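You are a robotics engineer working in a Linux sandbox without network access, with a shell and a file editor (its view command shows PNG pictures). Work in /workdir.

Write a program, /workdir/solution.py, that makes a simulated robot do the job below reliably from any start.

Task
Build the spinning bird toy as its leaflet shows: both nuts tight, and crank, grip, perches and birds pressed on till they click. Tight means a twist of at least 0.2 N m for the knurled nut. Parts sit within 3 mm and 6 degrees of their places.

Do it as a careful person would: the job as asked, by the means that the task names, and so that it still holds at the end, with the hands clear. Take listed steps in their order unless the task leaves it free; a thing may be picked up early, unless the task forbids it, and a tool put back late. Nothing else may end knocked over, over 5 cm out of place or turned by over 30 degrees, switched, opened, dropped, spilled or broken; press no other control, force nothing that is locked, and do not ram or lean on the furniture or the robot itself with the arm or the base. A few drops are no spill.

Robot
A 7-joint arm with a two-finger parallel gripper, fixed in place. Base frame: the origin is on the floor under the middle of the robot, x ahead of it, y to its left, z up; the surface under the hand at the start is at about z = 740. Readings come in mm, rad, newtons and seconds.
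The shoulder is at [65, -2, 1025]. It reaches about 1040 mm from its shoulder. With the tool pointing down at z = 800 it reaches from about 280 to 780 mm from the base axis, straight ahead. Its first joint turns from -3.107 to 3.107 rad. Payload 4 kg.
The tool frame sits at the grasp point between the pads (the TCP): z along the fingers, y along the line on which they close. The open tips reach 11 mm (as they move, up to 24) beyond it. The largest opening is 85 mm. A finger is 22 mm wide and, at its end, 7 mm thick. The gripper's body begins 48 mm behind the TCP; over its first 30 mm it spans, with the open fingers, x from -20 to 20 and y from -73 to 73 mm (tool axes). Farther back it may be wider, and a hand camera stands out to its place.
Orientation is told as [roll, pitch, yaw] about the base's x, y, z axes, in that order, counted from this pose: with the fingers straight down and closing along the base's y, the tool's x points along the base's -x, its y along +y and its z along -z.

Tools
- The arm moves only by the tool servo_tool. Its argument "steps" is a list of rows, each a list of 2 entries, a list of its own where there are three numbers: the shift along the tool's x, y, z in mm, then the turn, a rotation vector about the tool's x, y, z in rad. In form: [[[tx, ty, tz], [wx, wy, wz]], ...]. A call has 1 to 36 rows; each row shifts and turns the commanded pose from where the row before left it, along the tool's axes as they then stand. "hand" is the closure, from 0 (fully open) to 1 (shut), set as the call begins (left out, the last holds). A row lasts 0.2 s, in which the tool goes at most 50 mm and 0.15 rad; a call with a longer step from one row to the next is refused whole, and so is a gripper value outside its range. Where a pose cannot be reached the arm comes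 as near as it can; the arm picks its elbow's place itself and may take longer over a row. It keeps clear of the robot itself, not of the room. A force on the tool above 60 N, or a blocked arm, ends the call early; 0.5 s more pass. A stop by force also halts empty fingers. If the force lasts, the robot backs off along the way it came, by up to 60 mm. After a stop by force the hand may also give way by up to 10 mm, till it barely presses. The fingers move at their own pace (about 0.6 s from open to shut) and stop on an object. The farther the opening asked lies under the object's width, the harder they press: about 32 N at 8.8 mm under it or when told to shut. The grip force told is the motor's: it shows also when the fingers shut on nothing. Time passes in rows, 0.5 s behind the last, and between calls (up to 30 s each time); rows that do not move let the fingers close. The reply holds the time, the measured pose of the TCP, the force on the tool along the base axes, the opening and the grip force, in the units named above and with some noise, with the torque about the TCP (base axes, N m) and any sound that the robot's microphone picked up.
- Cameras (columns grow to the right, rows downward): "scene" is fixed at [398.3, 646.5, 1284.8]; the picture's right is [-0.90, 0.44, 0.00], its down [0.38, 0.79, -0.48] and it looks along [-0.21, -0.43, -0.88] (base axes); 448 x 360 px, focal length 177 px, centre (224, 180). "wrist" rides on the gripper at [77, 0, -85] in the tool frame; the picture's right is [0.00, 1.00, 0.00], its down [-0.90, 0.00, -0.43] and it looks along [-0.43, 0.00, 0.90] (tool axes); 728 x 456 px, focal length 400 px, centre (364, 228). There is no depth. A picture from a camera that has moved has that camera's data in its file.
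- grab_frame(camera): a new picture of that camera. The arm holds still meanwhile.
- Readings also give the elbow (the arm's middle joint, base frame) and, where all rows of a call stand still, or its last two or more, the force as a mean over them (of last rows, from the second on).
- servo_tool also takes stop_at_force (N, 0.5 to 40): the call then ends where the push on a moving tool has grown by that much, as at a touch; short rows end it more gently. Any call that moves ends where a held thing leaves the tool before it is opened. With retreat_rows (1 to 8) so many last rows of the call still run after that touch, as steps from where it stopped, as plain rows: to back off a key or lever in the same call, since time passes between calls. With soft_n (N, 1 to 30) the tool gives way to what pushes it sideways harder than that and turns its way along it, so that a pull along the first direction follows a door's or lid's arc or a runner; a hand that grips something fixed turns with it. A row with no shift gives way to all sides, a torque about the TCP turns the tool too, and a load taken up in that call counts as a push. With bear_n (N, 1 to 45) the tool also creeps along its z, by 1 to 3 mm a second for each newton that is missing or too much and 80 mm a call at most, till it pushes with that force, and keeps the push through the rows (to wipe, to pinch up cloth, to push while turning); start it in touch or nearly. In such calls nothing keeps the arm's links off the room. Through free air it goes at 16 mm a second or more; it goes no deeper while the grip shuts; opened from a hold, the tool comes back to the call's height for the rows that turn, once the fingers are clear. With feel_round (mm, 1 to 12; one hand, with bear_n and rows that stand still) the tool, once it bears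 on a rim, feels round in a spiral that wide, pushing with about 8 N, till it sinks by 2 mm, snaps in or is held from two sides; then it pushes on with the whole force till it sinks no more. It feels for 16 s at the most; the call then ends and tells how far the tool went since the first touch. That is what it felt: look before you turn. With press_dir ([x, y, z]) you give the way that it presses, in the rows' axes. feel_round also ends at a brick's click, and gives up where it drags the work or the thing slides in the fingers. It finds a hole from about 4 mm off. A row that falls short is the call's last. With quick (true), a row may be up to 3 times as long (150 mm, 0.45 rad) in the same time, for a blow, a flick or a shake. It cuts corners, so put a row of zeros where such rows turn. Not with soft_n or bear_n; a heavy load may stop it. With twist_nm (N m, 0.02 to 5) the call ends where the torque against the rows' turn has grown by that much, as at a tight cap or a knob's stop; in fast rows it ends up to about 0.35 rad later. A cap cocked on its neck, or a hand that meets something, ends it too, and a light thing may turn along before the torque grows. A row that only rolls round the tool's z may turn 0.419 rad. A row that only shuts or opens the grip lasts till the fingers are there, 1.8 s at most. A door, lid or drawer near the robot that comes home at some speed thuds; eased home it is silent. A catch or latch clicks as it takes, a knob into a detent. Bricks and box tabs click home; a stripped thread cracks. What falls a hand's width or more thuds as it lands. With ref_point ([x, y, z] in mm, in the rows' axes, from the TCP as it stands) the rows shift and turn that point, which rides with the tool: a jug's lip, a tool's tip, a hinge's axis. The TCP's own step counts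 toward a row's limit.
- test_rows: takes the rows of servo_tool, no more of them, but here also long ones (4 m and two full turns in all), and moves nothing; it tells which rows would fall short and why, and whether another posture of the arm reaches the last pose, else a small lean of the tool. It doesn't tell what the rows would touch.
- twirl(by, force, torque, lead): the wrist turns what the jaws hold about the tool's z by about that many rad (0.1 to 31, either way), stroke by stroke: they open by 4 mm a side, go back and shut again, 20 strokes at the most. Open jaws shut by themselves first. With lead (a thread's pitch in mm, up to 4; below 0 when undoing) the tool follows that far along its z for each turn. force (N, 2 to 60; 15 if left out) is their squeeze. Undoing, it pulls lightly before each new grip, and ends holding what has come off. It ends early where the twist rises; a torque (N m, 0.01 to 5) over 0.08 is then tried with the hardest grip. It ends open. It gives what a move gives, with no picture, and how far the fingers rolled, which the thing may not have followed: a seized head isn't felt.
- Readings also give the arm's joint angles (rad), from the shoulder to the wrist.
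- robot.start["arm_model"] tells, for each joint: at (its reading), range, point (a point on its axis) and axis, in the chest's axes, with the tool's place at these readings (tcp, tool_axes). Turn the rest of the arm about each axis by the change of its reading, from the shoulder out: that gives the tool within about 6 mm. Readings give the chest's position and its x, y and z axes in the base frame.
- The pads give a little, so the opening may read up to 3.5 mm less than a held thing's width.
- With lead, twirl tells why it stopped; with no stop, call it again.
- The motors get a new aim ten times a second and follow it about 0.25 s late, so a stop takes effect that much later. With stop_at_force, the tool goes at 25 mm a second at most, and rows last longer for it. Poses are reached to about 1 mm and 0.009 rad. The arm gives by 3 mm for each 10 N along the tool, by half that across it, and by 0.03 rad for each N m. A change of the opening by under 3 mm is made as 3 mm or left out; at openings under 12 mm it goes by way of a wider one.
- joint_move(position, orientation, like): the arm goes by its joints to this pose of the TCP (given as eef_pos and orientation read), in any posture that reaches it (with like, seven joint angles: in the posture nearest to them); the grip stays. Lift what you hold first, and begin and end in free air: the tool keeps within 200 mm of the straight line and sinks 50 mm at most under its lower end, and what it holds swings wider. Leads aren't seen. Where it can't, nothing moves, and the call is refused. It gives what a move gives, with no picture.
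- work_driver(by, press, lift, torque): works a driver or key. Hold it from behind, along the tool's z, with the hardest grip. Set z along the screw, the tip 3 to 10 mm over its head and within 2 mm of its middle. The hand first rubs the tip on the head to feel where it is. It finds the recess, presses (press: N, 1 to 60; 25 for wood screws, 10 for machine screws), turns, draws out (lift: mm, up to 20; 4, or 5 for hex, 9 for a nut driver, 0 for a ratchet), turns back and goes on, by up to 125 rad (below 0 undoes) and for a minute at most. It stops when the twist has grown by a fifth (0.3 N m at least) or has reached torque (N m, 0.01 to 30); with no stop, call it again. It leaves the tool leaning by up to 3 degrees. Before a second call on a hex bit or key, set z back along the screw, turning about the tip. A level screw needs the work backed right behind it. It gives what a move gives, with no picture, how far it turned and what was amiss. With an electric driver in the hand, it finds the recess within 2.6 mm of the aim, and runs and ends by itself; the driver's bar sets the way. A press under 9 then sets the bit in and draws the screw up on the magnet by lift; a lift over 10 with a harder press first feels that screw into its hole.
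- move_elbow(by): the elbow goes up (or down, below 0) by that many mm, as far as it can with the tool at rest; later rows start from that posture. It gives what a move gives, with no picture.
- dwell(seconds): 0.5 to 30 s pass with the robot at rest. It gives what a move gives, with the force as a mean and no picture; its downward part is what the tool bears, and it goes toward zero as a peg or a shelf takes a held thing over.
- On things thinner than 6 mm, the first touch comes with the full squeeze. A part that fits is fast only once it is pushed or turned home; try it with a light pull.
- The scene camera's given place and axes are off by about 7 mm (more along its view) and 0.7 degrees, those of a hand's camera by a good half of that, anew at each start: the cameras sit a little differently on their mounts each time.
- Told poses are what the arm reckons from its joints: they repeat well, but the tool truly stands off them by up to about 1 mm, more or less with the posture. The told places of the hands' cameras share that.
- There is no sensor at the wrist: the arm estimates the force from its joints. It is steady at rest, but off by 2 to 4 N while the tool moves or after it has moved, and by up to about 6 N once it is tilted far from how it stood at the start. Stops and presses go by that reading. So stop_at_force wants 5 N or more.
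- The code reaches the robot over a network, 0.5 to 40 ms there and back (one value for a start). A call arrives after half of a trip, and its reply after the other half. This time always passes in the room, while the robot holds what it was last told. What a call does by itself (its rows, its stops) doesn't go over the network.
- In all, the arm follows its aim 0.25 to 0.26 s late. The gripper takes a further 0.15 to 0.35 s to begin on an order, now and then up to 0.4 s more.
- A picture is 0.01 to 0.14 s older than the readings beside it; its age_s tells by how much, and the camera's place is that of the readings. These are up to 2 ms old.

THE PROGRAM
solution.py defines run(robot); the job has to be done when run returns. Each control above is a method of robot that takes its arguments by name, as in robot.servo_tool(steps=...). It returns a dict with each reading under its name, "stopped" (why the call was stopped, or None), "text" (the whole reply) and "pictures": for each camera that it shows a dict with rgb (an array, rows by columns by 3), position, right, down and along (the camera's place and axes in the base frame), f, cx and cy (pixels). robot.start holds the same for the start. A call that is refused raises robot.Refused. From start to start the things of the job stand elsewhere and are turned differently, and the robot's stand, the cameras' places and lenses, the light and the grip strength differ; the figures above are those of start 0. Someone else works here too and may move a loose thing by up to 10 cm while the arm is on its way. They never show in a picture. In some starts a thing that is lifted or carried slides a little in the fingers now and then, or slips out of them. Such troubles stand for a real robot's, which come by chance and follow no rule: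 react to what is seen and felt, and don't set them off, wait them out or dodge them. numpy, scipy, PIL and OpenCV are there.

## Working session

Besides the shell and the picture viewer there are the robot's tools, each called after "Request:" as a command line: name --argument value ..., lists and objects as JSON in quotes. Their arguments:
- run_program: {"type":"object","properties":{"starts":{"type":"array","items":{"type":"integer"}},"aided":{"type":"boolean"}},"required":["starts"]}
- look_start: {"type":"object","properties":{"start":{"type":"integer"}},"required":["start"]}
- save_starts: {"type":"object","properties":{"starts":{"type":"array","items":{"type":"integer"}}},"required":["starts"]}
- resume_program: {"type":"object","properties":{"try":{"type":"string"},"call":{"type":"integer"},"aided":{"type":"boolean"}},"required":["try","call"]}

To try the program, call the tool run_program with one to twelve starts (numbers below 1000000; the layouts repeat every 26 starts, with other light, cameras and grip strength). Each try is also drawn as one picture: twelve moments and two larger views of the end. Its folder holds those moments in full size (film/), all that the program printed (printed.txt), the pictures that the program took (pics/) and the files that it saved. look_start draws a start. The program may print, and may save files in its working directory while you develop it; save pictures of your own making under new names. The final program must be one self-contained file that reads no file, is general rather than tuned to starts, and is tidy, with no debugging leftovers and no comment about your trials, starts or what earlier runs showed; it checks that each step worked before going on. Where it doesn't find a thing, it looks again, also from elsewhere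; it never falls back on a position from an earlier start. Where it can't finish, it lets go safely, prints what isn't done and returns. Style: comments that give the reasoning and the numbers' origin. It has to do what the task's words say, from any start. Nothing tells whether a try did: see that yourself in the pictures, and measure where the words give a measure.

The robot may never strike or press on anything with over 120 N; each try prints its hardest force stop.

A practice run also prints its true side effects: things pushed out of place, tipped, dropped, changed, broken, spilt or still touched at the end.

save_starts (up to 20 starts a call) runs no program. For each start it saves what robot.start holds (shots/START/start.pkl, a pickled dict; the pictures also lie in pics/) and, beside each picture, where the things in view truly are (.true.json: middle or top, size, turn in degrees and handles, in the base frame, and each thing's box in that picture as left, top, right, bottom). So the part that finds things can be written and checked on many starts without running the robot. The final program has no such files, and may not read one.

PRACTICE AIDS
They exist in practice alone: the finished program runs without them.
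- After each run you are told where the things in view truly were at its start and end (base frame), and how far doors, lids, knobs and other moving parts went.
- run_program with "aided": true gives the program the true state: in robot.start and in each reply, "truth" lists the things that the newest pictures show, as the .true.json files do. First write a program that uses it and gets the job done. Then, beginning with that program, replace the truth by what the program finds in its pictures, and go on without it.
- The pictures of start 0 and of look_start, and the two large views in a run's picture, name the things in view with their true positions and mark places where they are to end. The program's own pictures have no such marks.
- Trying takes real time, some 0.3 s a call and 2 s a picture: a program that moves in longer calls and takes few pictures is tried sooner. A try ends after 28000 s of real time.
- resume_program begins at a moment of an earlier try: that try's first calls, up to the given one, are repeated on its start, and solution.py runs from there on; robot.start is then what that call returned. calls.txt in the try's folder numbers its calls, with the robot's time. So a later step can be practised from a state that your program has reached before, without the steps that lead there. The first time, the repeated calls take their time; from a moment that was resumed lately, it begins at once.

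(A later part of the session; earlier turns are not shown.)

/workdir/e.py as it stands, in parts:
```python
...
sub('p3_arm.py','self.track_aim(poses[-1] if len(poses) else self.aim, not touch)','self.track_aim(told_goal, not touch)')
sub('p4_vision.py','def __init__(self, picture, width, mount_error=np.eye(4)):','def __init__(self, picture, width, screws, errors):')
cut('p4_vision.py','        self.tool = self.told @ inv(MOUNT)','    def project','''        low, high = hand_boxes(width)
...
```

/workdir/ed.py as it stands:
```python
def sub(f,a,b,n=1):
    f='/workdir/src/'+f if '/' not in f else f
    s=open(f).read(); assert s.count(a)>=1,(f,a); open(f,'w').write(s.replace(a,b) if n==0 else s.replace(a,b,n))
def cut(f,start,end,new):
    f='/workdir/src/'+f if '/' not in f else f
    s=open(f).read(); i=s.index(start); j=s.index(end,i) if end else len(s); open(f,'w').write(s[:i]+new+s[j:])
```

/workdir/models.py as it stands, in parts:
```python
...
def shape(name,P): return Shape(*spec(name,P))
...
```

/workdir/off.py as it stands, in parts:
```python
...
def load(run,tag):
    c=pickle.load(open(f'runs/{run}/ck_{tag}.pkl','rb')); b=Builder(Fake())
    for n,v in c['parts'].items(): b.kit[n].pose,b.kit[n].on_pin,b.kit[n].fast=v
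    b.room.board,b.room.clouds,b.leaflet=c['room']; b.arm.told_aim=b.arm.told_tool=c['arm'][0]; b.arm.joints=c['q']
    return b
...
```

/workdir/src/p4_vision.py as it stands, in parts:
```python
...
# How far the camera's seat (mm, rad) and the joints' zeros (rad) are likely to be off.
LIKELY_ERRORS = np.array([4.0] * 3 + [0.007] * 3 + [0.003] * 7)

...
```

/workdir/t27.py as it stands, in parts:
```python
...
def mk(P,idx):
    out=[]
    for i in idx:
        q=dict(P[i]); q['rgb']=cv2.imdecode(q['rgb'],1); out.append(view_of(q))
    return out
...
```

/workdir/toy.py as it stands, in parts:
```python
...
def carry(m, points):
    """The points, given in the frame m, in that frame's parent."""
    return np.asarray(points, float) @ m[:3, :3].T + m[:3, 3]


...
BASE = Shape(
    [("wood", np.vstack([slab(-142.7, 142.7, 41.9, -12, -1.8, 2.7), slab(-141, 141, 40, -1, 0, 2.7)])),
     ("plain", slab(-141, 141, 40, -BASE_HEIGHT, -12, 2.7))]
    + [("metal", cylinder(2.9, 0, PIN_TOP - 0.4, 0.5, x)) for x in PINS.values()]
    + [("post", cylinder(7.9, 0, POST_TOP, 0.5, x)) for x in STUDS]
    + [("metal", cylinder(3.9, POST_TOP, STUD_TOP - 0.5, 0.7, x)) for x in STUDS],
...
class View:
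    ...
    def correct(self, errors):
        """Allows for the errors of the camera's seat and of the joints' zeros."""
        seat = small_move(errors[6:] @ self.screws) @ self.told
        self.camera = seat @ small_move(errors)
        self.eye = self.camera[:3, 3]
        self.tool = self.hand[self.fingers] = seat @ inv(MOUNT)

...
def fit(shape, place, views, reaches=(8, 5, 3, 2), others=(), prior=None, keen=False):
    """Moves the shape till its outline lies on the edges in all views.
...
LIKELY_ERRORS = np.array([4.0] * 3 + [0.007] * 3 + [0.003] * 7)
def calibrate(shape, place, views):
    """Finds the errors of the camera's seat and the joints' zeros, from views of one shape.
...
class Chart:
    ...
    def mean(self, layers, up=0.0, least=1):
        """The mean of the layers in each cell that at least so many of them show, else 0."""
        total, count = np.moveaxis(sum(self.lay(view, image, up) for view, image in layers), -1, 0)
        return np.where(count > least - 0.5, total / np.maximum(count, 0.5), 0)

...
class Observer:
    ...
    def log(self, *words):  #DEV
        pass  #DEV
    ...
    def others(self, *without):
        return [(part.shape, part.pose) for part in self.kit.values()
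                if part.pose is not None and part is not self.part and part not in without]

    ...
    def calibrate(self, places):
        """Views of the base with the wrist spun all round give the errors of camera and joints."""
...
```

```bash
cd /workdir && grep -h -E "calibrate|errors|missing|TROUBLE" runs/024*/log.txt | cut -c1-170; cat > t44.py <<'EOF'
from off import *
import toy
from t27 import mk
import re,glob,json
from multiprocessing import Pool
TZ={'bridge':761,'red perch':805,'yellow perch':787,'blue perch':757,'crank':758}
def one(run):
    P=pickle.load(open(f'runs/{run}/pics.pkl','rb'))['pics']; b=load(run,'green_gear'); out=[run]
    for sg in (1e-6,0.001,0.002,0.003):
        toy.LIKELY_ERRORS[6:]=sg
        e,pl,q=calibrate(BASE,b.base.pose,mk(P,range(13,21))); Q=[];D=[]
        for l in open(f'runs/{run}/log.txt'):
            m=re.match(r'(\d+) measure (\w+ gear|bridge|crank|\w+ perch) q(\S+) .*pics \[(.*?)\]',l)
            if not m: continue
            idx=list(map(int,m[4].split(','))); part=b.kit[m[2]]; V=mk(P,idx); p=[p for n,p in P[idx[-1]]['fits'] if n==part.name][0]
            for v in V: v.correct(e)
            p,q2=fit(part.shape,p,V,(8,5,3,2,2),b.others(part)); Q.append(q2)
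            flat=abs(p[2,2])>0.9995 or abs(p[2,2])<0.04
            D.append(carry(p,part.shape.middle)[2]-TZ.get(part.name,768) if flat else np.nan)
        out.append(f'  {sg} q{q:.2f} basez {pl[2,3]:.1f} tilt {np.degrees(pl[:2,2])} meanQ {np.mean(Q):.3f} minQ {min(Q):.2f} dz {np.round(D,1)}')
    return '\n'.join(out)
for o in Pool(2).map(one,[r[5:] for r in sorted(glob.glob('runs/024*'))]): print(o)
EOF
python3 t44.py
```

```text
61 calibrate base q0.90 at [554 323 778] d [-0.   6.9  0.1] [ -0.   -0.3 179.4] tilt 0.2 pics [13, 14, 15, 16, 17, 18, 19, 20] 
61 errors [-0.1   2.69 -0.51] [-6.3  -4.81 -1.1   0.    0.1   0.07  0.18  0.8  -0.38 -0.33]
61 survey missing [] board [502.88 244.98] -44.5 leaflet [102.42 233.06 -10.  ] strain -0.07
58 calibrate base q0.83 at [703 248 776] d [ 1.9  4.7 -2. ] [  -1.1   -0.9 -179.4] tilt 0.9 pics [13, 14, 15, 16, 17, 18, 19, 20] 
58 errors [-0.38 -2.04 -2.51] [-5.68 -7.64  1.8   0.    1.16 -2.69  1.76  1.24 -1.49 -0.96]
58 survey missing [] board [611.11 198.16] -45.0 leaflet [ 12. 265. -10.] strain 2.89
61 calibrate base q0.83 at [541 336 778] d [-0.3 -0.2  0.4] [ 0.3 -0.3  0.1] tilt 0.4 pics [13, 14, 15, 16, 17, 18, 19, 20] 
61 errors [-0.51 -1.81 -0.46] [-1.81  0.47  0.18  0.   -1.07 -0.    1.46 -0.4  -0.22  0.11]
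61 survey missing [] board [509.24 304.89] -46.3 leaflet [ 27.39 245.82 -10.  ] strain -0.99
62 calibrate base q0.85 at [597 301 778] d [ 0.9  2.2 -0.1] [ 0.2 -0.1 -0.4] tilt 0.2 pics [13, 14, 15, 16, 17, 18, 19, 20] 
62 errors [-0.41 -0.23  0.12] [-2.45 -1.54  0.42 -0.   -1.24  0.33  0.67  0.31 -1.06  0.07]
62 survey missing [] board [530.26 283.69] -47.0 leaflet [-56. 260. -10.] strain 0.26
64 calibrate base q0.84 at [403 374 778] d [-0.7 -3.4  0.3] [   0.4    0.  -179.7] tilt 0.2 pics [13, 14, 15, 16, 17, 18, 19, 20] 
64 errors [ 1.15 -1.79 -6.2 ] [ 3.23 -3.49 -2.52 -0.   -0.48 -0.21  0.8   0.84  0.88 -0.52]
64 survey missing [] board [399.28 337.11] -45.0 leaflet [  7.98 265.56 -10.  ] strain -1.64
69 calibrate base q0.89 at [499 376 778] d [-0.3  2.1  0.4] [ -0.4  -0.2 179.8] tilt 0.3 pics [13, 14, 15, 16, 17, 18, 19, 20] 
69 errors [-3.24  0.64  0.76] [ 5.65 -0.34  2.1   0.    0.4   0.12 -0.44 -0.    0.6   0.13]
69 survey missing [] board [488.23 325.26] -45.3 leaflet [ -4. 260. -10.] strain -0.71
59 calibrate base q0.89 at [560 360 777] d [ 3.2 -1.2 -0.2] [ 0.1 -0.2 -1.1] tilt 0.2 pics [13, 14, 15, 16, 17, 18, 19, 20] 
59 errors [-1.36 -3.62  3.56] [-2.   -2.07  4.99 -0.    0.87 -1.16 -0.35  0.42 -0.38 -1.17]
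59 survey missing [] board [470.32 338.17] -45.0 leaflet [ 20. 275. -10.] strain 0.66
60 calibrate base q0.84 at [534 338 778] d [-2.   3.2  0.4] [ 0.4 -0.4  0.2] tilt 0.6 pics [13, 14, 15, 16, 17, 18, 19, 20] 
60 errors [ 4.34  1.36 -2.34] [ 1.5  -5.89 -2.46  0.    5.25 -2.49 -2.46 -3.13  3.73  0.46]
60 survey missing [] board [502.88 305.01] -44.8 leaflet [ 15.84 237.23 -10.  ] strain -1.07
024_start134
  1e-06 q0.88 basez 770.9 tilt [ 0.03 -0.29] meanQ 0.843 minQ 0.72 dz [ 0.5  0.2  0.5  nan -0.   0.1  0.5  0.2 -0.4]
  0.001 q0.90 basez 770.9 tilt [ 0.   -0.21] meanQ 0.839 minQ 0.68 dz [ 0.4  0.2  0.5  nan -0.2  0.2  0.4 -0.1 -0.4]
  0.002 q0.90 basez 770.9 tilt [-0.  -0.2] meanQ 0.838 minQ 0.68 dz [ 0.4  0.2  0.5  nan -0.2  0.2  0.4 -0.1 -0.4]
  0.003 q0.90 basez 770.9 tilt [-0.  -0.2] meanQ 0.837 minQ 0.68 dz [ 0.4  0.2  0.5  nan -0.2  0.2  0.4 -0.1 -0.3]
024_start158
  1e-06 q0.67 basez 770.8 tilt [0.55 0.31] meanQ 0.813 minQ 0.73 dz [ 0.8  1.6  1.4  0.1  0.8  nan  1.5  0.6 -0.4]
  0.001 q0.83 basez 769.0 tilt [0.68 0.56] meanQ 0.842 minQ 0.78 dz [-0.1  0.5  0.2  0.6 -0.2  nan  0.1  0.  -0.6]
  0.002 q0.83 basez 768.9 tilt [0.68 0.56] meanQ 0.840 minQ 0.78 dz [-0.1  0.4  0.   0.6 -0.3  nan -0.  -0.1 -0.7]
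  0.003 q0.83 basez 768.8 tilt [0.68 0.56] meanQ 0.839 minQ 0.78 dz [-0.1  0.4  0.   0.6 -0.4  nan -0.1 -0.1 -0.7]
024_start163
  1e-06 q0.80 basez 771.3 tilt [-0.28 -0.13] meanQ 0.807 minQ 0.67 dz [nan 0.8 0.7 0.2 0.3 0.2 0.8 0.2 0. ]
  0.001 q0.83 basez 771.2 tilt [-0.29 -0.32] meanQ 0.809 minQ 0.70 dz [nan 0.9 0.7 0.1 0.2 0.2 0.8 0.7 0.1]
  0.002 q0.83 basez 771.2 tilt [-0.29 -0.33] meanQ 0.808 minQ 0.70 dz [nan 1.  0.8 0.2 0.3 0.3 0.9 0.7 0.2]
  0.003 q0.83 basez 771.2 tilt [-0.3  -0.34] meanQ 0.807 minQ 0.70 dz [nan 1.  0.8 0.2 0.3 0.3 0.9 0.8 0.2]
024_start170
  1e-06 q0.83 basez 770.8 tilt [-0.02 -0.18] meanQ 0.833 minQ 0.77 dz [ 0.3  0.7  0.1 -9.8 -0.5  nan -0.1 -0.  -0.4]
  0.001 q0.85 basez 770.6 tilt [-0.11 -0.16] meanQ 0.826 minQ 0.74 dz [ 0.2  0.5  0.  -9.8 -0.7  nan -0.3 -0.2 -0.3]
  0.002 q0.85 basez 770.7 tilt [-0.13 -0.16] meanQ 0.821 minQ 0.74 dz [ 0.3  0.5  0.1 -9.6 -0.7  nan -0.2 -0.1 -0.1]
  0.003 q0.85 basez 770.7 tilt [-0.13 -0.16] meanQ 0.820 minQ 0.74 dz [ 0.3  0.6  0.1 -9.6 -0.7  nan -0.2 -0.1 -0. ]
024_start176
  1e-06 q0.82 basez 770.8 tilt [-0.41 -0.15] meanQ 0.844 minQ 0.80 dz [-0.1  0.3 -0.   nan -0.4 -0.5 -0.2 -0.2 -0.7]
  0.001 q0.84 basez 771.0 tilt [-0.23 -0.02] meanQ 0.840 minQ 0.80 dz [-0.1  0.5  0.4  nan -0.3 -0.2  0.2  0.4 -0.2]
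  0.002 q0.84 basez 771.1 tilt [-0.23 -0.02] meanQ 0.838 minQ 0.79 dz [-0.   0.6  0.5  nan -0.3 -0.1  0.2  0.5 -0.1]
  0.003 q0.84 basez 771.1 tilt [-0.23 -0.02] meanQ 0.838 minQ 0.79 dz [ 0.   0.6  0.5  nan -0.3 -0.1  0.2  0.5 -0.1]
024_start177
  1e-06 q0.89 basez 771.1 tilt [-0.28 -0.13] meanQ 0.832 minQ 0.69 dz [ 0.1  nan  0.2  nan  nan  0.1 -0.   0.4 -0.5]
  0.001 q0.89 basez 771.2 tilt [-0.28 -0.14] meanQ 0.833 minQ 0.69 dz [ 0.2  nan  0.3  nan  nan  0.3 -0.   0.5 -0.3]
  0.002 q0.89 basez 771.2 tilt [-0.28 -0.14] meanQ 0.833 minQ 0.69 dz [ 0.2  nan  0.3  nan  nan  0.2 -0.1  0.5 -0.4]
  0.003 q0.89 basez 771.2 tilt [-0.28 -0.14] meanQ 0.834 minQ 0.69 dz [ 0.2  nan  0.3  nan  nan  0.2 -0.1  0.4 -0.4]
024_start181
  1e-06 q0.89 basez 771.0 tilt [-0.22 -0.14] meanQ 0.802 minQ 0.67 dz [ nan  0.7  0.8  nan -0.3  0.3  0.7  0.3 -0.2]
  0.001 q0.89 basez 770.7 tilt [-0.18 -0.11] meanQ 0.790 minQ 0.65 dz [ nan  0.9  0.3  nan -0.3  0.1  0.5  0.1 -0.6]
  0.002 q0.89 basez 770.6 tilt [-0.17 -0.1 ] meanQ 0.787 minQ 0.64 dz [ nan  0.8  0.2  nan -0.4 -0.   0.4  0.  -0.7]
  0.003 q0.89 basez 770.6 tilt [-0.17 -0.1 ] meanQ 0.786 minQ 0.64 dz [ nan  0.8  0.2  nan -0.4 -0.1  0.3  0.  -0.7]
024_start191
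  1e-06 q0.59 basez 771.2 tilt [-0.92 -0.11] meanQ 0.660 minQ 0.48 dz [ 0.8 -0.2  0.6  0.8  0.8  2.2  0.4  2.2 -0.6]
  0.001 q0.84 basez 771.2 tilt [-0.4  -0.46] meanQ 0.824 minQ 0.72 dz [ 0.9  0.5  1.   0.5  0.3  0.2  0.3  0.4 -0.3]
  0.002 q0.84 basez 771.2 tilt [-0.39 -0.45] meanQ 0.834 minQ 0.75 dz [ 0.8  0.4  0.8  0.4  0.2 -0.1  0.2  0.3 -0.5]
  0.003 q0.84 basez 771.2 tilt [-0.38 -0.45] meanQ 0.836 minQ 0.76 dz [ 0.7  0.4  0.8  0.4  0.2 -0.1  0.2  0.3 -0.6]
```

```bash
cd /workdir && python3 - <<'EOF'
from ed import *
sub('p4_vision.py','[0.007] * 3 + [0.003] * 7','[0.007] * 3 + [0.0015] * 7')
EOF
cat src/p2_parts.py src/p5_room.py src/p9z_run.py
```

```text
# ----------------------------------------------------------------------------------------------
# The kit: shapes as measured in close pictures, each in its own frame with z up as it is mounted
# ----------------------------------------------------------------------------------------------

TABLE_Z = 740.0
BOARD_HALF, BOARD_THICK = np.array([430.0, 165.0]), 10.0
# The hand camera in the tool frame as told (columns: right, down, along); calibrated at each start.
MOUNT = pose([76.85, 0, -84.35], rot(Y * -0.4457) @ rot(Z * np.pi / 2))


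def circle(radius, z=0.0, x=0.0, count=28):
    angles = np.arange(count) * TURN / count
    return np.c_[x + radius * np.cos(angles), radius * np.sin(angles), np.full(count, z)]


def cylinder(radius, bottom, top, chamfer=0.0, x=0.0):
    rings = [circle(radius, bottom, x), circle(radius - chamfer, top, x)]
    if chamfer:
        rings.append(circle(radius, top - chamfer, x))
    return np.vstack(rings)


def slab(x0, x1, half, bottom, top, corner=0.0):
    """A plate with rounded corners."""
    ring = circle(corner, count=16) @ rot(Z * TURN / 32).T * [1, 1, 0]
    side = circle(1, count=16) @ rot(Z * TURN / 32).T > 0
    ring[:, 0] += np.where(side[:, 0], x1 - corner, x0 + corner)
    ring[:, 1] += np.where(side[:, 1], half - corner, corner - half)
    return np.vstack([ring + Z * bottom, ring + Z * top])


def mirrored(points):
    points = np.array(points, float)
    return np.vstack([points, points[points[:, 1] != 0] * [1, -1, 1]])


SIGHTS = even_directions(rad(14))


class Shape:
    """Convex pieces (colour, corners), and level circles on them (colour, x, z, radius, facing).

    A circle faces up (1), down (-1) or outwards (0).
    """

    def __init__(self, pieces, circles=()):
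        self.pieces, self.circles = pieces, circles
        self.colours = np.array([colour for colour, _ in pieces])
        self.colour = pieces[0][0]
        hulls = [ConvexHull(corners) for _, corners in pieces]
        planes = [np.unique(np.round(hull.equations, 3), axis=0) for hull in hulls]
        self.planes = np.vstack(planes)
        self.firsts = np.cumsum([0] + [len(p) for p in planes[:-1]])
        self.corners = np.vstack([corners for _, corners in pieces])
        self.middle = (self.corners.min(0) + self.corners.max(0)) / 2
        self.radius = length(self.corners - self.middle).max()
        self.hulls, self.skins = hulls, {}

    def centroid(self):
        return self.facets[0].mean(axis=0)

    def skin(self, spacing=2.5):
        """Points on the pieces' surfaces, and the piece that each belongs to."""
        if spacing not in self.skins:
            points, owners = [], []
            for index, hull in enumerate(self.hulls):
                found = []
                for a, b, c in hull.points[hull.simplices]:
                    n = int(max(length(a - b), length(b - c), length(c - a)) / spacing * 1.5) + 1
                    i, j = np.triu_indices(n + 1)
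                    found.append(a + np.outer(i, b - a) / n + np.outer(n - j, c - a) / n)
                found = np.vstack(found)
                keep = np.unique(np.round(found / spacing), axis=0, return_index=True)[1]
                points.append(found[keep])
                owners.append(np.full(len(keep), index))
            self.skins[spacing] = np.vstack(points), np.concatenate(owners)
        return self.skins[spacing]

    def facets(self):
        """Points strewn evenly over the outer surface, with their normals and colours."""
        corners = np.vstack([hull.points[hull.simplices] for hull in self.hulls])
        normals = np.vstack([hull.equations[:, :3] for hull in self.hulls])
        colours = np.repeat(self.colours, [len(hull.simplices) for hull in self.hulls])
        areas = length(np.cross(corners[:, 1] - corners[:, 0], corners[:, 2] - corners[:, 0]))
        random = np.random.default_rng(0)
        chosen = random.choice(len(areas), 1000, p=areas / areas.sum())
        points = np.sum(random.dirichlet(np.ones(3), len(chosen))[..., None] * corners[chosen], axis=1)
        outer = [k for k, (point, normal) in enumerate(zip(points, normals[chosen]))
                 if self.hits(point + 0.1 * normal, normal[None]).min() > 4][:260]
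        return points[outer], normals[chosen[outer]], colours[chosen[outer]]

    def exposed(self):
        """Whether each facet (columns) can be seen from each of the SIGHTS (rows)."""
        return np.transpose([np.isinf(self.hits(point + 0.1 * normal, SIGHTS).min(axis=1))
                             for point, normal, _ in zip(*self.facets)])

    def gaps(self, points):
        """About how far each of the points lies outside the shape; negative inside."""
        heights = points @ self.planes[:, :3].T + self.planes[:, 3]
        return np.maximum.reduceat(heights, self.firsts, axis=1).min(axis=1)

    def hits(self, eye, rays):
        """How far along each ray (rows) each piece (columns) is met; infinite for a miss."""
        slope = rays @ self.planes[:, :3].T
        reach = -(self.planes[:, :3] @ eye + self.planes[:, 3]) / np.where(slope == 0, 1e-12, slope)
        enter = np.maximum.reduceat(np.where(slope < 0, reach, -np.inf), self.firsts, axis=1)
        leave = np.minimum.reduceat(np.where(slope >= 0, reach, np.inf), self.firsts, axis=1)
        return np.where((enter < leave) & (leave > 0), enter, np.inf)


# The base's frame lies in the middle of its top face, with x from the green to the blue pin.
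PINS = {"green": -77.8, "red": -21.1, "yellow": 27.6, "blue": 76.3}
STUDS = (-125.8, 125.8)
BASE_HEIGHT, WASHER, PIN_TOP, POST_TOP, STUD_TOP = 20.8, 1.0, 18.0, 14.0, 35.0
BRIDGE_THICK, HUB_TOP, PEG, NUT_BOSS, NUT_TOP = 8.0, 27.0, 10.0, 3.6, 13.8
CRANK_THROW, CRANK_TOP = 28.0, 21.0
TEETH = {"green": 16, "red": 12, "yellow": 12, "blue": 12}      # module 4
PERCHES = {"blue": 30.0, "yellow": 65.0, "red": 100.0}          # lengths without the peg

# Pieces of the colour "plain" hide things and are in the way, but show no usable edge.
BASE = Shape(
    [("wood", np.vstack([slab(-142.7, 142.7, 41.9, -12, -1.8, 2.7), slab(-141, 141, 40, -1, 0, 2.7)])),
     ("plain", slab(-141, 141, 40, -BASE_HEIGHT, -12, 2.7))]
    + [("metal", cylinder(2.9, 0, PIN_TOP - 0.4, 0.5, x)) for x in PINS.values()]
    + [("post", cylinder(7.9, 0, POST_TOP, 0.5, x)) for x in STUDS]
    + [("metal", cylinder(3.9, POST_TOP, STUD_TOP - 0.5, 0.7, x)) for x in STUDS],
    [(colour, x, 0, 13.0, 1) for colour, x in PINS.items()])
BRIDGE = Shape(
    [("walnut", slab(-141, 141, 17.2, BRIDGE_THICK - 0.5, BRIDGE_THICK, 8.5)),
     ("plain", slab(-140.5, 140.5, 16.7, 0, BRIDGE_THICK - 0.5, 8.5))],
    [("hole", x, BRIDGE_THICK, 9.65, 1) for x in PINS.values()]
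    + [("hole", x, BRIDGE_THICK, 4.6, 1) for x in STUDS])
NUT = Shape([("metal", cylinder(12.7, NUT_BOSS, NUT_TOP, 0.2)), ("plain", cylinder(8.2, 0, NUT_BOSS))],
            [("hole", 0, NUT_TOP, 4.15, 1), ("metal", 0, NUT_TOP, 12.5, 1),
             ("hole", 0, 0, 4.75, -1), ("metal", 0, 0, 7.6, -1), ("metal", 0, NUT_BOSS, 12.5, -1)])
GRIP = Shape([("brown", cylinder(7.9, 0, 23.8, 3.2))],
             [("hole", 0, 1.0, 3.3, -1), ("seam", 0, 10.3, 7.9, 0), ("seam", 0, 20.6, 7.9, 0)])
CRANK = Shape([("green", cylinder(9.1, 0, 13.3)),
               ("green", np.vstack([slab(-9.1, 9, 9.1, 13.3, CRANK_TOP - 0.1, 4.6),
                                    slab(20, 34.8, 6.9, 13.3, CRANK_TOP - 0.1, 4.6)])),
               ("wood", cylinder(3.05, CRANK_TOP, CRANK_TOP + PEG, 0.7, CRANK_THROW))])


def gear_shape(colour):
    pitch = 2.0 * TEETH[colour]
    tooth = mirrored([[pitch + out, half, z] for out, half in ((-6, 3.35), (0.3, 2.45), (3.5, 0.9))
                      for z in (0, 7.9)])
    return Shape([(colour, cylinder(pitch - 5.2, 0, 7.9)), (colour, cylinder(9.35, 7.9, HUB_TOP, 1.75)),
                  ("wood", cylinder(4, HUB_TOP, HUB_TOP + PEG, 0.75))]
                 + [(colour, tooth @ rot(Z * TURN * k / TEETH[colour]).T) for k in range(TEETH[colour])])


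def perch_shape(colour):
    top = PERCHES[colour]
    return Shape([(colour, cylinder(7.5, 0, top, 0.4)), ("wood", cylinder(4, top, top + PEG, 0.75))])


def bird_shape(colour):
    """Socket, body, head, tail, beak and wings; x points to the beak."""
    body = [[-13.4, 0, 14.8], [-17, 0, 19], [13.3, 0, 15.7], [15.8, 0, 20.8], [0.2, 2.9, 25.9],
            [0, 5.4, 9.6], [-9.9, 9, 15.7], [13.3, 6.9, 16.2], [-9.3, 8, 10.4], [8.2, 7.7, 10.2],
            [5.7, 6.2, 24], [-6.2, 6.8, 22.5]]
    head = [[5.8, 0, 22.7], [9.1, 0, 30.3], [17.7, 0, 23.7], [17.5, 0, 29.4], [15, 4, 32],
            [14.3, 4, 18.9], [9.1, 4.4, 29.3], [18.9, 3.6, 26.9]]
    tail = [[-12, 3.5, 16.9], [-10.9, 3, 20.6], [-27, 6.2, 26], [-25.8, 6, 28.2]]
    beak = [[26.3, 0, 26.9], [17.6, 3.2, 26.4], [16.9, 0, 25.2], [17.3, 0, 29.5]]
    wing = np.array([[-15.3, 7.2, 22.1], [6.5, 9.2, 22.1], [-3.9, 9.2, 12.9], [-5, 8.9, 18.2]])
    return Shape([(colour, cylinder(8.05, 0, 10.6))] + [(colour, mirrored(p)) for p in (body, head, tail)]
                 + [("orange", mirrored(beak)), ("white", wing), ("white", wing * [1, -1, 1])])


# ----------------------------------------------------------------------------------------------
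# Room for the hand: clearances, ways and places to look from
# ----------------------------------------------------------------------------------------------

def tip_reach(width):
    """How far the fingertips lie beyond the TCP: they swing on links 57 mm long."""
    return 11.0 + (np.sqrt(57.1 ** 2 - (37.6 - (OPEN - width) / 2) ** 2) - 43.0) * 13 / 13.9


def hand_boxes(width):
    """The hand as boxes in the tool frame (low corners, high corners); the two pads come first."""
    half, tip = width / 2, tip_reach(width)
    sided = [((-11, half, tip - 38), (11, half + 7, tip)),                    # pad
             ((-9, half + 6, tip - 42), (9, half + 14, tip - 6)),             # finger
             ((-15, half + 1, tip - 62), (15, half + 24, tip - 35)),          # knuckle
             ((-20, max(half - 8, min(half, 9)), tip - 72), (20, min(half + 38, 73), tip - 48)),  # links
             ((-20, 0, -80), (20, 73 - (OPEN - width) * 0.12, tip - 66))]
    boxes = []
    for low, high in sided:
        boxes += [(low, high), ((low[0], -high[1], low[2]), (high[0], -low[1], high[2]))]
    boxes += [((-38, -48, -150), (38, 48, -78)),          # body
              ((30, -24, -125), (100, 24, -72)),          # hand camera and its bracket
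              ((-64, -20, -130), (-30, 20, -78)),         # box opposite the camera
              ((-46, -46, -345), (46, 46, -150)),         # wrist
              ((30, -48, -185), (88, 48, -140))]          # the arm's own camera module
    boxes = np.array(boxes, float)
    return boxes[:, 0], boxes[:, 1]


# The fingers are measured; the bulky parts of the hand are only known to a few mm.
SLACK = np.array([0.0] * 4 + [1.0] * 6 + [4.0] * 5)
CORNERS = np.array([[i, j, k] for i in (0, 1) for j in (0, 1) for k in (0, 1)], float)


def box_distances(points, low, high):
    """Signed distance of each point (rows) from each box (columns)."""
    outside = np.maximum(low - points[:, None], points[:, None] - high)
    return length(np.maximum(outside, 0)) + np.minimum(outside.max(axis=2), 0)


class Room:
    """All that the hand must keep clear of: the table, the work board and clouds of points."""

    def __init__(self):
        self.board = None
        self.clouds = {}

    def on_board(self, points, margin=0.0):
        local = carry(inv(self.board), points)
        return np.all(np.abs(local[..., :2]) < BOARD_HALF + margin, axis=-1)

    def floor(self, points, margin=0.0):
        """The height of the surface under these points."""
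        if self.board is None:
            return np.full(np.shape(points)[:-1], TABLE_Z + BOARD_THICK)
        return self.board[2, 3] - BOARD_THICK * ~self.on_board(points, margin)

    def set_board(self, board):
        """Its rim also goes in as points, as a finger may cross it with all its corners clear."""
        self.board, steps = board, np.linspace(-1, 1, 300)
        rim = [np.c_[steps, 0 * steps + side] for side in (-1, 1)]
        rim = np.vstack(rim + [edge[::2, ::-1] for edge in rim]) * BOARD_HALF
        self.clouds["rim"] = carry(board, np.insert(rim, 2, -1.5, axis=1))

    def obstacles(self, without=()):
        clouds = [cloud for name, cloud in self.clouds.items() if name not in without]
        return np.vstack(clouds) if clouds else np.zeros((0, 3))

    def headroom(self, tools, width):
        """How far the hand stays above the board or table, for each pose."""
        low, high = hand_boxes(width)
        corners = (low[:, None] + CORNERS * (high - low)[:, None]).reshape(-1, 3)
        corners = corners @ np.swapaxes(tools[..., :3, :3], -1, -2) + tools[..., None, :3, 3]
        return (corners[..., 2] - self.floor(corners) - np.repeat(SLACK, 8)).min(axis=-1)

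    def clearance(self, tool, width, points, load=None):
        """The least gap to the points, and to the surface below. load: held points, tool frame."""
        low, high = hand_boxes(width)
        gap, above = 60.0, self.headroom(tool, width)
        local = carry(inv(tool), points)
        near = local[(np.abs(local[:, :2]).max(axis=1) < 130) & (local[:, 2] < 55)]
        for part, boxes in ((near[near[:, 2] > -100], slice(0, 10)),
                            (near[near[:, 2] < -45], slice(10, None))):
            if len(part):
                gap = min(gap, (box_distances(part, low[boxes], high[boxes]) - SLACK[boxes]).min())
        # The forearm, 55 mm in radius, only matters for tall things.
        tall = points[points[:, 2] > TABLE_Z + 100]
        wrist, elbow = wrist_of(tool), posture(tool)[2]
        if len(tall):
            share = np.clip((tall - wrist) @ (elbow - wrist) / FOREARM ** 2, 0, 1)
            gap = min(gap, length(tall - wrist - share[:, None] * (elbow - wrist)).min() - 65)
        if load is not None:
            held = carry(tool, load)
            above = min(above, (held[:, 2] - self.floor(held)).min())
            close = local[np.all((local > load.min(0) - 30) & (local < load.max(0) + 30), axis=1)]
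            if len(close):
                gap = min(gap, cKDTree(load).query(close)[0].min() - 2)
        return gap, above

    def is_free(self, poses, width, points, margin, load=None):
        """Whether the hand keeps the margin on its way through the poses."""
        for a, b in zip(poses, poses[1:]):
            distance, angle = apart(a, b)
            count = int(np.ceil(max(distance, angle * 120) / 14)) or 1
            for k in range(1, count + 1):
                if min(self.clearance(between(a, b, k / count), width, points, load)) < margin:
                    return False
        return True


def within_span(tool):
    """The pose, drawn in towards the shoulder if the arm could not stretch that far."""
    out = wrist_of(tool) - SHOULDER
    allowed = np.sqrt(max(724.0 ** 2 - out[2] ** 2, 0))
    return moved(tool, -unit(out * [1, 1, 0]) * max(length(out[:2]) - allowed, 0))


def arc(start, goal, height, spin_by):
    """Up to the height, round the shoulder while the hand turns, and down to the goal."""
    lean0, lean1, spin0 = lean_of(start), lean_of(goal), spin_of(start)
    out0, out1 = wrist_of(start) - SHOULDER, wrist_of(goal) - SHOULDER
    sweep = wrap(heading(out1) - heading(out0))
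    z0, z1 = max(start[2, 3], height), max(goal[2, 3], height)
    count = int(max(abs(sweep) / 0.25, abs(spin_by) / 0.58, length(lean1 - lean0) / 0.29)) + 1
    poses = []
    for share in np.linspace(0, 1, count + 1):
        axes = tool_axes(lean0 + share * (lean1 - lean0), spin0 + share * spin_by)
        radius = length(out0[:2]) * (1 - share) + length(out1[:2]) * share
        at = SHOULDER + radius * level(heading(out0) + share * sweep) + WRIST_TO_TCP * axes[:, 2]
        at[2] = z0 + share * (z1 - z0)
        poses.append(within_span(pose(at, axes)))
    if z1 <= goal[2, 3]:
        poses.pop()
    return poses[int(z0 <= start[2, 3]):] + [goal]


def spins_between(start, goal, joint):
    """The ways to spin from one pose to the other, first the one that suits joint 7 best."""
    spin = wrap(spin_of(goal) - spin_of(start))
    sweep = wrap(heading(wrist_of(goal) - SHOULDER) - heading(wrist_of(start) - SHOULDER))
    options = sorted((spin, spin - TURN, spin + TURN), key=lambda s: abs(joint + s - sweep))
    return [s for s in options[:2] if abs(joint + s - sweep) < 4.4]


def ways(room, start, goal, width, points, load=None, joint=None):
    """Free ways from start to goal, each a list of poses, the lowest first."""
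    ends = [min(room.clearance(p, width, points, load)) for p in (start, goal)]
    margin = min(10.0, max(min(ends) - 1, 0.0))
    lowest = min(start[2, 3], goal[2, 3])
    heights = [lowest] + [h for h in TABLE_Z + np.arange(70, 350, 45) if h > lowest + 20]
    for spin in spins_between(start, goal, last_joint(start) if joint is None else joint):
        for height in heights:
            poses = arc(start, goal, height, spin)
            if room.is_free([start] + poses, width, points, margin, load):
                yield poses
                break


# Hand attitudes to look from: every 15 degrees of spin, upright or leaning in eight directions.
ATTITUDES = np.array([tool_axes(level(towards) * rad(lean), spin)
                      for lean in (0, 15, 30, 45) for spin in rad(np.arange(0, 360, 15))
                      for towards in rad(np.arange(0, 360 if lean else 1, 45))])


def viewpoints(target, distance):
    """Tool poses that show the target from that distance, a little above the picture's middle
    where the fingers never are; also the direction from the target to the camera for each."""
    sight = ATTITUDES @ unit(MOUNT[:3, :3] @ [0, -0.1, 1])
    tools = np.tile(np.eye(4), (len(ATTITUDES), 1, 1))
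    tools[:, :3, :3] = ATTITUDES
    tools[:, :3, 3] = target - distance * sight - ATTITUDES @ MOUNT[:3, 3]
    return tools, -sight


def run(robot):
    builder = Builder(robot)
    try:
        builder.build()
    except Exception as trouble:    # whatever it was, the hand must still let go and get clear
        undone = [name for name, part in builder.kit.items() if part is not builder.base
                  and not (part.fast or part.on_pin and part.kind in ("gear", "bridge"))]
        print(f"Stopped: {trouble}. Not done: {', '.join(undone)}.")
    builder.withdraw()
```

```bash
cd /workdir && cat src/p6_plan.py
```

```text
# ----------------------------------------------------------------------------------------------
# How each part can be held, and the choice of a hold that suits both ends of a move
# ----------------------------------------------------------------------------------------------

APPROACH = 35.0      # the last stretch to a part is straight along the fingers
LIFT = 26.0          # a part is first lifted straight up, enough to come off any pin
HOVER = 7.0          # a held part waits this far above its pin while the camera checks both


class Hold:
    """The tool's pose in a part's frame. Only a final hold is steady enough to mount the part."""

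    def __init__(self, tips, pitch, width, cost, final=True, frame=np.eye(4)):
        # The fingers close along the frame's y and point down its z, turned by the pitch about y.
        axes = rot(Y * pitch) @ DOWN
        self.tool = frame @ pose(tips - axes[:, 2] * tip_reach(width), axes)
        self.width, self.cost, self.final = width, cost, final


def from_above(lowest, width, pitches=(0, -15, 15, -30, 30), frames=(np.eye(4),), cost=0.0):
    """Holds along the part's axis, the pads' lower corners at that height."""
    return [Hold(Z * (lowest + 11 * abs(np.sin(pitch))), pitch, width, cost + 2 * abs(pitch), True, frame)
            for pitch in rad(pitches) for frame in frames]


def from_aside(height, bite, width, frames=(np.eye(4),), cost=0.4, final=True):
    """Holds across the part's axis at that height, a pad's corner passing the axis by the bite.

    A lying part is stood up by one of these: at a pitch of 45 degrees the hand leans as much
    one way at the table as it leans the other way at the toy.
    """
    holds = []
    for pitch in rad([side * angle for side in (-1, 1) for angle in range(45, 136, 15)]):
        side, sin, cos = np.sign(pitch), abs(np.sin(pitch)), np.cos(pitch) + 1e-9
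        across = np.array([side * abs(cos), 0, -sin * np.sign(cos)])      # along the pad's end
        chord = bite * cos / sin + min(bite / abs(cos), 22) * across[2]
        tips = np.array([-side * bite, 0, height - chord / 2]) + 11 * across
        # With a negative pitch the camera is below at the toy, where it sees socket and peg.
        holds += [Hold(tips, pitch, width, cost + (pitch > 0) * final, final and abs(pitch) < 1.1, frame)
                  for frame in frames]
    return holds


ROUND = 24           # a round part is tried in this many turns about its axis


class Part:
    """A part of the kit: where it is, where it goes, and how it may be held and laid down.

    rests: the directions in its frame that point up when it lies on a floor;
    entry: how far above its seat it first meets its pin;
    symmetry: turns about z after which it looks the same; freedom: turns it may be mounted in.
    """

    def __init__(self, name, shape, holds, rests, parent=None, seat=(0, 0, 0), entry=PEG,
                 symmetry=1, freedom=ROUND):
        self.name, self.shape, self.rests = name, shape, unit(rests)
        self.parent, self.seat, self.entry = parent, np.array(seat, float), entry
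        self.symmetry, self.freedom = symmetry, freedom
        self.kind = name.split()[-1]
        points, owners = shape.skin()
        self.solid = points[shape.colours[owners] != "orange"]      # the beak gives the pads no hold
        self.holds = [hold for hold in holds if self.is_clear_of(hold)]
        self.pose, self.on_pin, self.fast = None, False, False
        self.tried = []              # tool poses from which taking it has been tried
        self.duds = []               # places where something else was taken for it

    def is_clear_of(self, hold):
        """Whether the hand touches the part with the pads' faces alone."""
        return box_distances(carry(inv(hold.tool), self.solid), *hand_boxes(hold.width + 2.5)).min() > 0

    def middle(self):
        return carry(self.pose, self.shape.middle)

    def same_poses(self):
        """The poses that look like the present one; a round part's first has its y level."""
        place = self.pose
        if self.symmetry == ROUND and abs(place[2, 2]) < 0.99:
            place = place @ turned(Z * heading(place[2, :2]))
        return place @ spins(self.symmetry)


def make_kit():
    """All parts by name, in the leaflet's order."""
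    crosswise, lengthwise = turned(Z * np.pi / 2), turned(X * np.pi / 2)

    def both_ways(frame):
        return frame @ spins(2)

    def by_ends(size, bite, x=0.0):
        """Holds by top and bottom, for a lying part whose sides are out of reach."""
        frame = pose([x, 0, size / 2]) @ lengthwise
        return from_aside(0, bite, size, [frame], 0.8, False)

    def by_ends_on_flank(size, bite, x):
        return [hold for frame in both_ways(crosswise) for hold in
                from_aside(0, bite, size, [pose([x, 0, size / 2]) @ frame @ lengthwise], 0.8, False)]

    # The base is lifted by its two middle pins, between which its weight lies.
    middle = pose(X * (PINS["red"] + PINS["yellow"]) / 2)
    span = PINS["yellow"] - PINS["red"] + 6
    base = Part("base", BASE, from_above(3, span, frames=both_ways(middle @ crosswise)), [Z])
    kit = [base]
    for colour, x in PINS.items():
        kit.append(Part(f"{colour} gear", gear_shape(colour), from_above(11, 18.7), [Z], base,
                        (x, 0, WASHER), PIN_TOP - WASHER, TEETH[colour], TEETH[colour]))
    gears = dict(zip(PINS, kit[1:]))
    # In its cradle the bridge can be held deeper than when it lies flat.
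    holds = [hold for lowest, cost in ((-2, 0), (1.5, 1)) for hold in
             from_above(lowest, 34, (0, -12, 12, -24, 24), both_ways(middle), cost)]
    for roll, lowest in ((7, 3.2), (13, 1.5)):    # close beside the base, the hand must lean away from it
        frames = [frame @ pose(Z * lowest, rot(X * rad(side * roll))) for frame in both_ways(middle) for side in (-1, 1)]
        holds += from_above(0, 35, (0, -12, 12), frames, 1 + roll / 10)
    kit.append(Part("bridge", BRIDGE, holds, [Z], base, (0, 0, POST_TOP), STUD_TOP - POST_TOP, freedom=1))
    # The wrist turns a nut about the tool's z, so only holds in line with it are final.
    holds = from_above(3, 25.6, [0]) + from_above(6, 25.6, [0], cost=0.5)
    for pitch in rad(np.r_[-135:0:15, 15:136:15]):
        holds += [Hold(Z * 8.8 + rot(Y * pitch) @ [aside, 0, -depth], pitch, 25.6,
                       1.5 + abs(aside) / 20 - depth / 5, False) for depth in (5, 1.5) for aside in (0, -7, 7)]
    for name, x in zip(("first nut", "second nut"), STUDS):
        kit.append(Part(name, NUT, holds, [Z, X, -X], base, (x, 0, POST_TOP + BRIDGE_THICK),
                        STUD_TOP - POST_TOP - BRIDGE_THICK, ROUND))
    # Crank and birds lie on a flank, so they are held by their two ends.
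    ends = both_ways(pose(X * 12.9) @ crosswise)
    holds = from_aside(17, 5.8, 44, ends) + from_aside(17, 4, 44, ends, 2) + from_above(8, 44, frames=ends)
    holds += by_ends_on_flank(21, 6.5, 0) + from_above(6, 18.2, frames=spins(2))
    crank = Part("crank", CRANK, holds, [(-0.05, 1, 0), (-0.05, -1, 0)], gears["green"], Z * HUB_TOP)
    holds = from_aside(17, 6.5, 16) + from_aside(15, 4, 16, cost=2) + from_above(8, 16)
    holds += by_ends(24, 6.5) + from_aside(5, 6.5, 16, cost=1, final=False)
    kit += [crank, Part("grip", GRIP, holds, [X, -X, Z], crank, (CRANK_THROW, 0, CRANK_TOP), symmetry=ROUND)]
    for colour, top in PERCHES.items():
        height = max(top - 14, top * 0.65)
        holds = from_aside(height, 6, 15) + from_aside(height, 4, 15, cost=2) + from_above(top - 20, 15)
        holds += by_ends(top + PEG, 6) if top + PEG < OPEN - 8 else []
        kit.append(Part(f"{colour} perch", perch_shape(colour), holds, [X, -X, Z], gears[colour],
                        Z * HUB_TOP, symmetry=ROUND))
    ends = both_ways(pose(X * -4) @ crosswise)
    holds = from_aside(26.5, 7.5, 46, ends) + from_aside(26.5, 5, 46, ends, 2) + by_ends_on_flank(26, 6.5, -4)
    for (colour, top), perch in zip(PERCHES.items(), kit[-3:]):
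        kit.append(Part(f"{colour} bird", bird_shape(colour), holds, [(0, 1, 0.05), (0, -1, 0.05)],
                        perch, Z * top))
    # The shut fingertips press on a part's top, over its socket; on a bird, clear of the head.
    for part in kit:
        top = {"crank": Z * CRANK_TOP, "bird": [-2.5, 0, 25.5]}.get(part.kind, Z * part.shape.corners[:, 2].max())
        part.presses = [Hold(np.zeros(3), pitch, 0, 3 * abs(pitch), frame=frame)
                        for pitch in rad([0, -12, 12]) for frame in both_ways(pose(top) @ crosswise)]
    return {part.name: part for part in kit}


class Option:
    """One hold at one pose of the part, with the opening that has room there."""

    def __init__(self, hold, place, cost):
        self.hold, self.place, self.cost = hold, place, cost
        self.tool = place @ hold.tool
        self.opening = None


def options(room, holds, places, least_headroom=0.8):
    """The pairs of hold and pose that the arm reaches with the hand above the floor, best first."""
    found = []
    for hold in holds:
        tools = places @ hold.tool
        backed = tools @ pose(-Z * APPROACH)
        strains = np.maximum(strain(tools), strain(backed))
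        fits = (strains < 0.92) & (tools[:, 2, 2] < 0.05)
        for width in (hold.width, hold.width + 8):
            fits &= room.headroom(tools, width) > least_headroom
        costs = hold.cost + 1.5 * strains ** 2 + 0.08 * last_joint(tools) ** 2
        found += [Option(hold, places[k], costs[k]) for k in np.flatnonzero(fits)]
    return sorted(found, key=lambda option: option.cost)


def has_room(room, option, points, margins, lift=0.0):
    """Checks the way in and out. The widest free opening is noted, and a tight spot costs more."""
    if option.opening is None:
        option.opening = 0.0
        points = points[length(points - option.tool[:3, 3]) < 480]
        way = [option.tool @ pose(-Z * back) for back in (0, APPROACH / 2, APPROACH)]
        raised = [moved(option.tool, Z * up) for up in (0, lift / 2, lift)]
        gap = min(room.clearance(tool, option.hold.width, points)[0] for tool in raised)
        for margin in margins if gap > 1.5 else ():
            opening = min(option.hold.width + margin, OPEN)
            closing = np.linspace(option.hold.width, opening, 4)[1:3]
            gaps, aboves = zip(*[room.clearance(tool, opening, points) for tool in way],
                               *[room.clearance(option.tool, width, points) for width in closing])
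            if min(gaps) > 1.5 and min(aboves) > 0.5:
                option.opening = opening
                option.cost += 3 / min(gap, *gaps) + 0.05 * (margins[0] - margin)
                break
    return option.opening > 0


def best_options(room, candidates, points, margins, lift, count=3):
    """The few best candidates that have room."""
    found = []
    for option in candidates:
        if len(found) >= count and option.cost > sorted(o.cost for o in found)[count - 1]:
            break
        if has_room(room, option, points, margins, lift):
            found.append(option)
    return sorted(found, key=lambda option: option.cost)[:count]


PICK_MARGINS, RELEASE_MARGINS = (18, 12, 8), (12, 8)


def mounting_options(room, part, hold, seats):
    return best_options(room, options(room, [hold], seats), room.obstacles([part.name]),
                        RELEASE_MARGINS, part.entry + HOVER)


def direct_picks(room, part, places, ends):
    """Picks from one of the places, with a hold for which ends gives a cost at the far end."""
    candidates = options(room, list(ends), places)
    for option in candidates:
        option.cost += ends[option.hold]
        for tool in part.tried:
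            distance, angle = apart(tool, option.tool)
            option.cost += 2.0 * (distance < 12 and angle < 0.4)
    candidates.sort(key=lambda option: option.cost)
    return best_options(room, candidates, room.obstacles([part.name]), PICK_MARGINS, LIFT)


def makeshift_holds(room, part):
    """Holds worked out for a part that lies too awkwardly for the usual ones.

    Each pad must meet the part with its face, and the two contacts must lie about opposite.
    """
    centre, holds = carry(part.pose, part.shape.centroid), []
    points = carry(part.pose, part.solid) - centre
    tools = np.array([pose(centre, rot(Z * spin) @ rot(X * roll) @ rot(Y * pitch) @ DOWN)
                      for spin in rad(np.arange(0, 360, 10)) for roll in rad([0, -12, 12, -24, 24])
                      for pitch in rad(np.arange(-60, 61, 12))])
    tools = tools[strain(tools) < 0.92]
    for axes in tools[::len(tools) // 600 + 1, :3, :3]:
        local, found = points @ axes, []
        for x, z in itertools.product(range(-16, 17, 4), range(-4, 15, 3)):
            inset = np.minimum(11 - np.abs(local[:, 0] - x), z - local[:, 2])     # from the pads' outline
            met = local[inset > -1.5, 1]
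            if len(met) == 0 or not 10 < np.ptp(met) < OPEN - 10:
                continue
            sides = [(inset > 1.5) & (np.abs(local[:, 1] - end) < 0.8) for end in (met.min(), met.max())]
            if all(side.any() for side in sides):
                skew = length(local[sides[0]][:, None, ::2] - local[sides[1]][:, ::2]).min() / np.ptp(met)
                cost = 3 + 6 * skew + abs(x) / 20 + 4 / min(inset[side].max() for side in sides)
                tips = centre + axes @ [x, (met.min() + met.max()) / 2, z]
                found += [(cost, tips, np.ptp(met))] * int(skew < 0.35)
        for cost, tips, width in sorted(found, key=lambda item: item[0]):
            hold = Hold(np.zeros(3), 0, width, cost, False, inv(part.pose) @ pose(tips, axes @ DOWN))
            if room.headroom(part.pose @ hold.tool, width) > 1 and part.is_clear_of(hold):
                holds.append(hold)
                break
    return holds


def free_spots(room, part, count=5):
    """Places on the board with room all round, at an easy reach and near the part."""
    grid = np.mgrid[-380:381:20, -120:121:20, 0:1].reshape(3, -1).T
    spots = carry(room.board, grid)
    # The toy counts as 70 mm bigger all round, to leave the hand room to work on it.
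    room_round = np.minimum(cKDTree(room.obstacles([part.name, "rim"])[:, :2]).query(spots[:, :2])[0],
                            cKDTree(room.clouds["base"][:, :2]).query(spots[:, :2])[0] - 70)
    costs = (np.abs(length((spots - SHOULDER)[:, :2]) - 500) / 100 - np.minimum(room_round, 110) / 25
             + length(spots - part.middle()) / 400 + 100 * (room_round < min(part.shape.radius, 55) + 12))
    found = []
    for index in np.argsort(costs):
        if costs[index] < 50 and len(found) < count and all(length(spots[index] - s) > 50 for s in found):
            found.append(spots[index])
    return found


def resting_poses(room, part, spot, ups=None):
    """The part's stable poses round that spot, in each heading that has room. A perch is not stood up."""
    poses, corners = [], part.shape.corners
    for up in ups or [up for up in part.rests if part.kind != "perch" or up[2] == 0]:
        axes = rot(swing(up, Z))
        origin = -(axes @ part.shape.middle) * [1, 1, 0] - Z * (corners @ up).min()
        poses += list(pose(spot) @ spins(ROUND) @ pose(origin, axes))
    others, skin = cKDTree(room.obstacles([part.name, "rim"])[:, :2]), part.shape.skin(5.0)[0]
    return np.reshape([place for place in poses if room.on_board(carry(place, corners), 20).all()
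                       and others.query(carry(place, skin)[:, :2])[0].min() > 10], (-1, 4, 4))


def put_downs(room, part, holds, spot, ends, drop=0, tips=(0 * Z,)):
    """For each hold, the best way to lay the part down at the spot so that one of the ends can follow.

    It may be let go from the height of the drop, or tipped by one of these turns, to fall into place.
    Returns the options, and for each the pose in which the part comes to rest.
    """
    points, places, onward, puts = room.obstacles([part.name]), [], [], {}
    for rest in resting_poses(room, part, spot):
        found = options(room, list(ends), rest @ spins(min(part.symmetry, 4)))
        for tip in tips if found else ():
            place = pose(spot) @ turned(tip) @ pose(-spot) @ rest
            places.append(moved(place, Z * (spot[2] + drop - carry(place, part.shape.corners)[:, 2].min())))
            onward.append((min(option.cost + ends[option.hold] for option in found), rest))
    onward = {place.tobytes(): entry for place, entry in zip(places, onward)}
    for hold in holds if places else ():
        candidates = options(room, [hold], np.array(places), 0.3)
        for option in candidates:
            option.cost += onward[option.place.tobytes()][0] - hold.cost
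        candidates.sort(key=lambda option: option.cost)
        for put in best_options(room, candidates[:12], points, RELEASE_MARGINS, 20, 1):
            puts[hold] = put, onward[put.place.tobytes()][1]
    return puts


def staging_plan(room, part, holds, places, ends):
    """A pick, and a way to lay the part down from where one of the ends can be had.

    If need be the part is let fall a little, or is laid down twice, as to turn a nut over.
    """
    def costs(puts):
        return {hold: put.cost for hold, (put, _) in puts.items()}

    points = room.obstacles([part.name])
    usable = {option.hold for option in options(room, holds, places) if has_room(room, option, points, [8], LIFT)}
    holds = sorted((hold for hold in holds if hold in usable), key=lambda hold: hold.cost)
    tipped = [level(towards) * rad(30) for towards in rad(np.arange(0, 360, 30))]
    spots = free_spots(room, part) if holds else []
    for twice, fall, count in ((False, {}, 5), (False, {"drop": 5}, 2), (False, {"tips": tipped}, 2),
                               (True, {}, 1), (True, {"drop": 5}, 1)):
        for spot in spots[:count]:
            nexts = costs(put_downs(room, part, part.holds, spot, ends)) if twice else ends
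            puts = put_downs(room, part, holds, spot, nexts, **fall)
            for pick in direct_picks(room, part, places, costs(puts)):
                put, rest = puts[pick.hold]
                if direct_picks(room, part, rest @ spins(part.symmetry), nexts):
                    return pick, put
    return None


def parking_options(room, part, hold):
    """Ways to put down a part from this hold: at rest, from a little higher, as or where it lay before."""
    points, spots, before = room.obstacles([part.name]), free_spots(room, part), [part.pose[2, :3]]
    for drop, ups in ((0, None), (4, None), (8, None), (1, before), (15, None), (8, before)):
        for spot in spots:
            candidates = options(room, [hold], resting_poses(room, part, spot + Z * drop, ups), 0.3)
            yield from best_options(room, candidates, points, RELEASE_MARGINS, 20, 1)
    yield from best_options(room, options(room, [hold], part.pose[None], 0), points, RELEASE_MARGINS, 20, 1)


def stud_strain(places):
    """The arm's strain with the hand upright over the farther of a base's studs."""
    tools = np.array([pose([x, 0, 90], DOWN) for x in STUDS])
    span = length(wrist_of(places[..., None, :, :] @ tools) - SHOULDER)
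    return np.maximum((span - 680) / 48, (400 - span) / 70).max(axis=-1)


def base_places(room, base):
    """Free places for the base, wholly on the board and in easy reach, the best first."""
    grid = np.mgrid[-300:301:15, -120:121:15, 0:1].reshape(3, -1).T + Z * BASE_HEIGHT
    turns = rad(np.arange(-90, 91, 15))
    places = np.array([pose(spot, rot(Z * (heading(base.pose[:3, 0]) + turn)))
                       for spot in carry(room.board, grid) for turn in turns])
    rim = np.mgrid[-142:143:28.4, -42:43:28, 0:1].reshape(3, -1).T
    rims = rim @ places[:, :3, :3].transpose(0, 2, 1) + places[:, None, :3, 3]
    gaps = cKDTree(room.obstacles([base.name, "rim"])[:, :2]).query(rims[..., :2])[0].min(axis=1)
    costs = (np.maximum(stud_strain(places), -1) + np.abs(np.tile(turns, len(grid))) / 2
             + length(places[:, :3, 3] - base.pose[:3, 3]) / 300 - np.minimum(gaps, 70) / 25)
    fits = room.on_board(rims, 8).all(axis=1) & (gaps > 24) & (stud_strain(places) < 0.5)
    return places[fits][np.argsort(costs[fits])]
```

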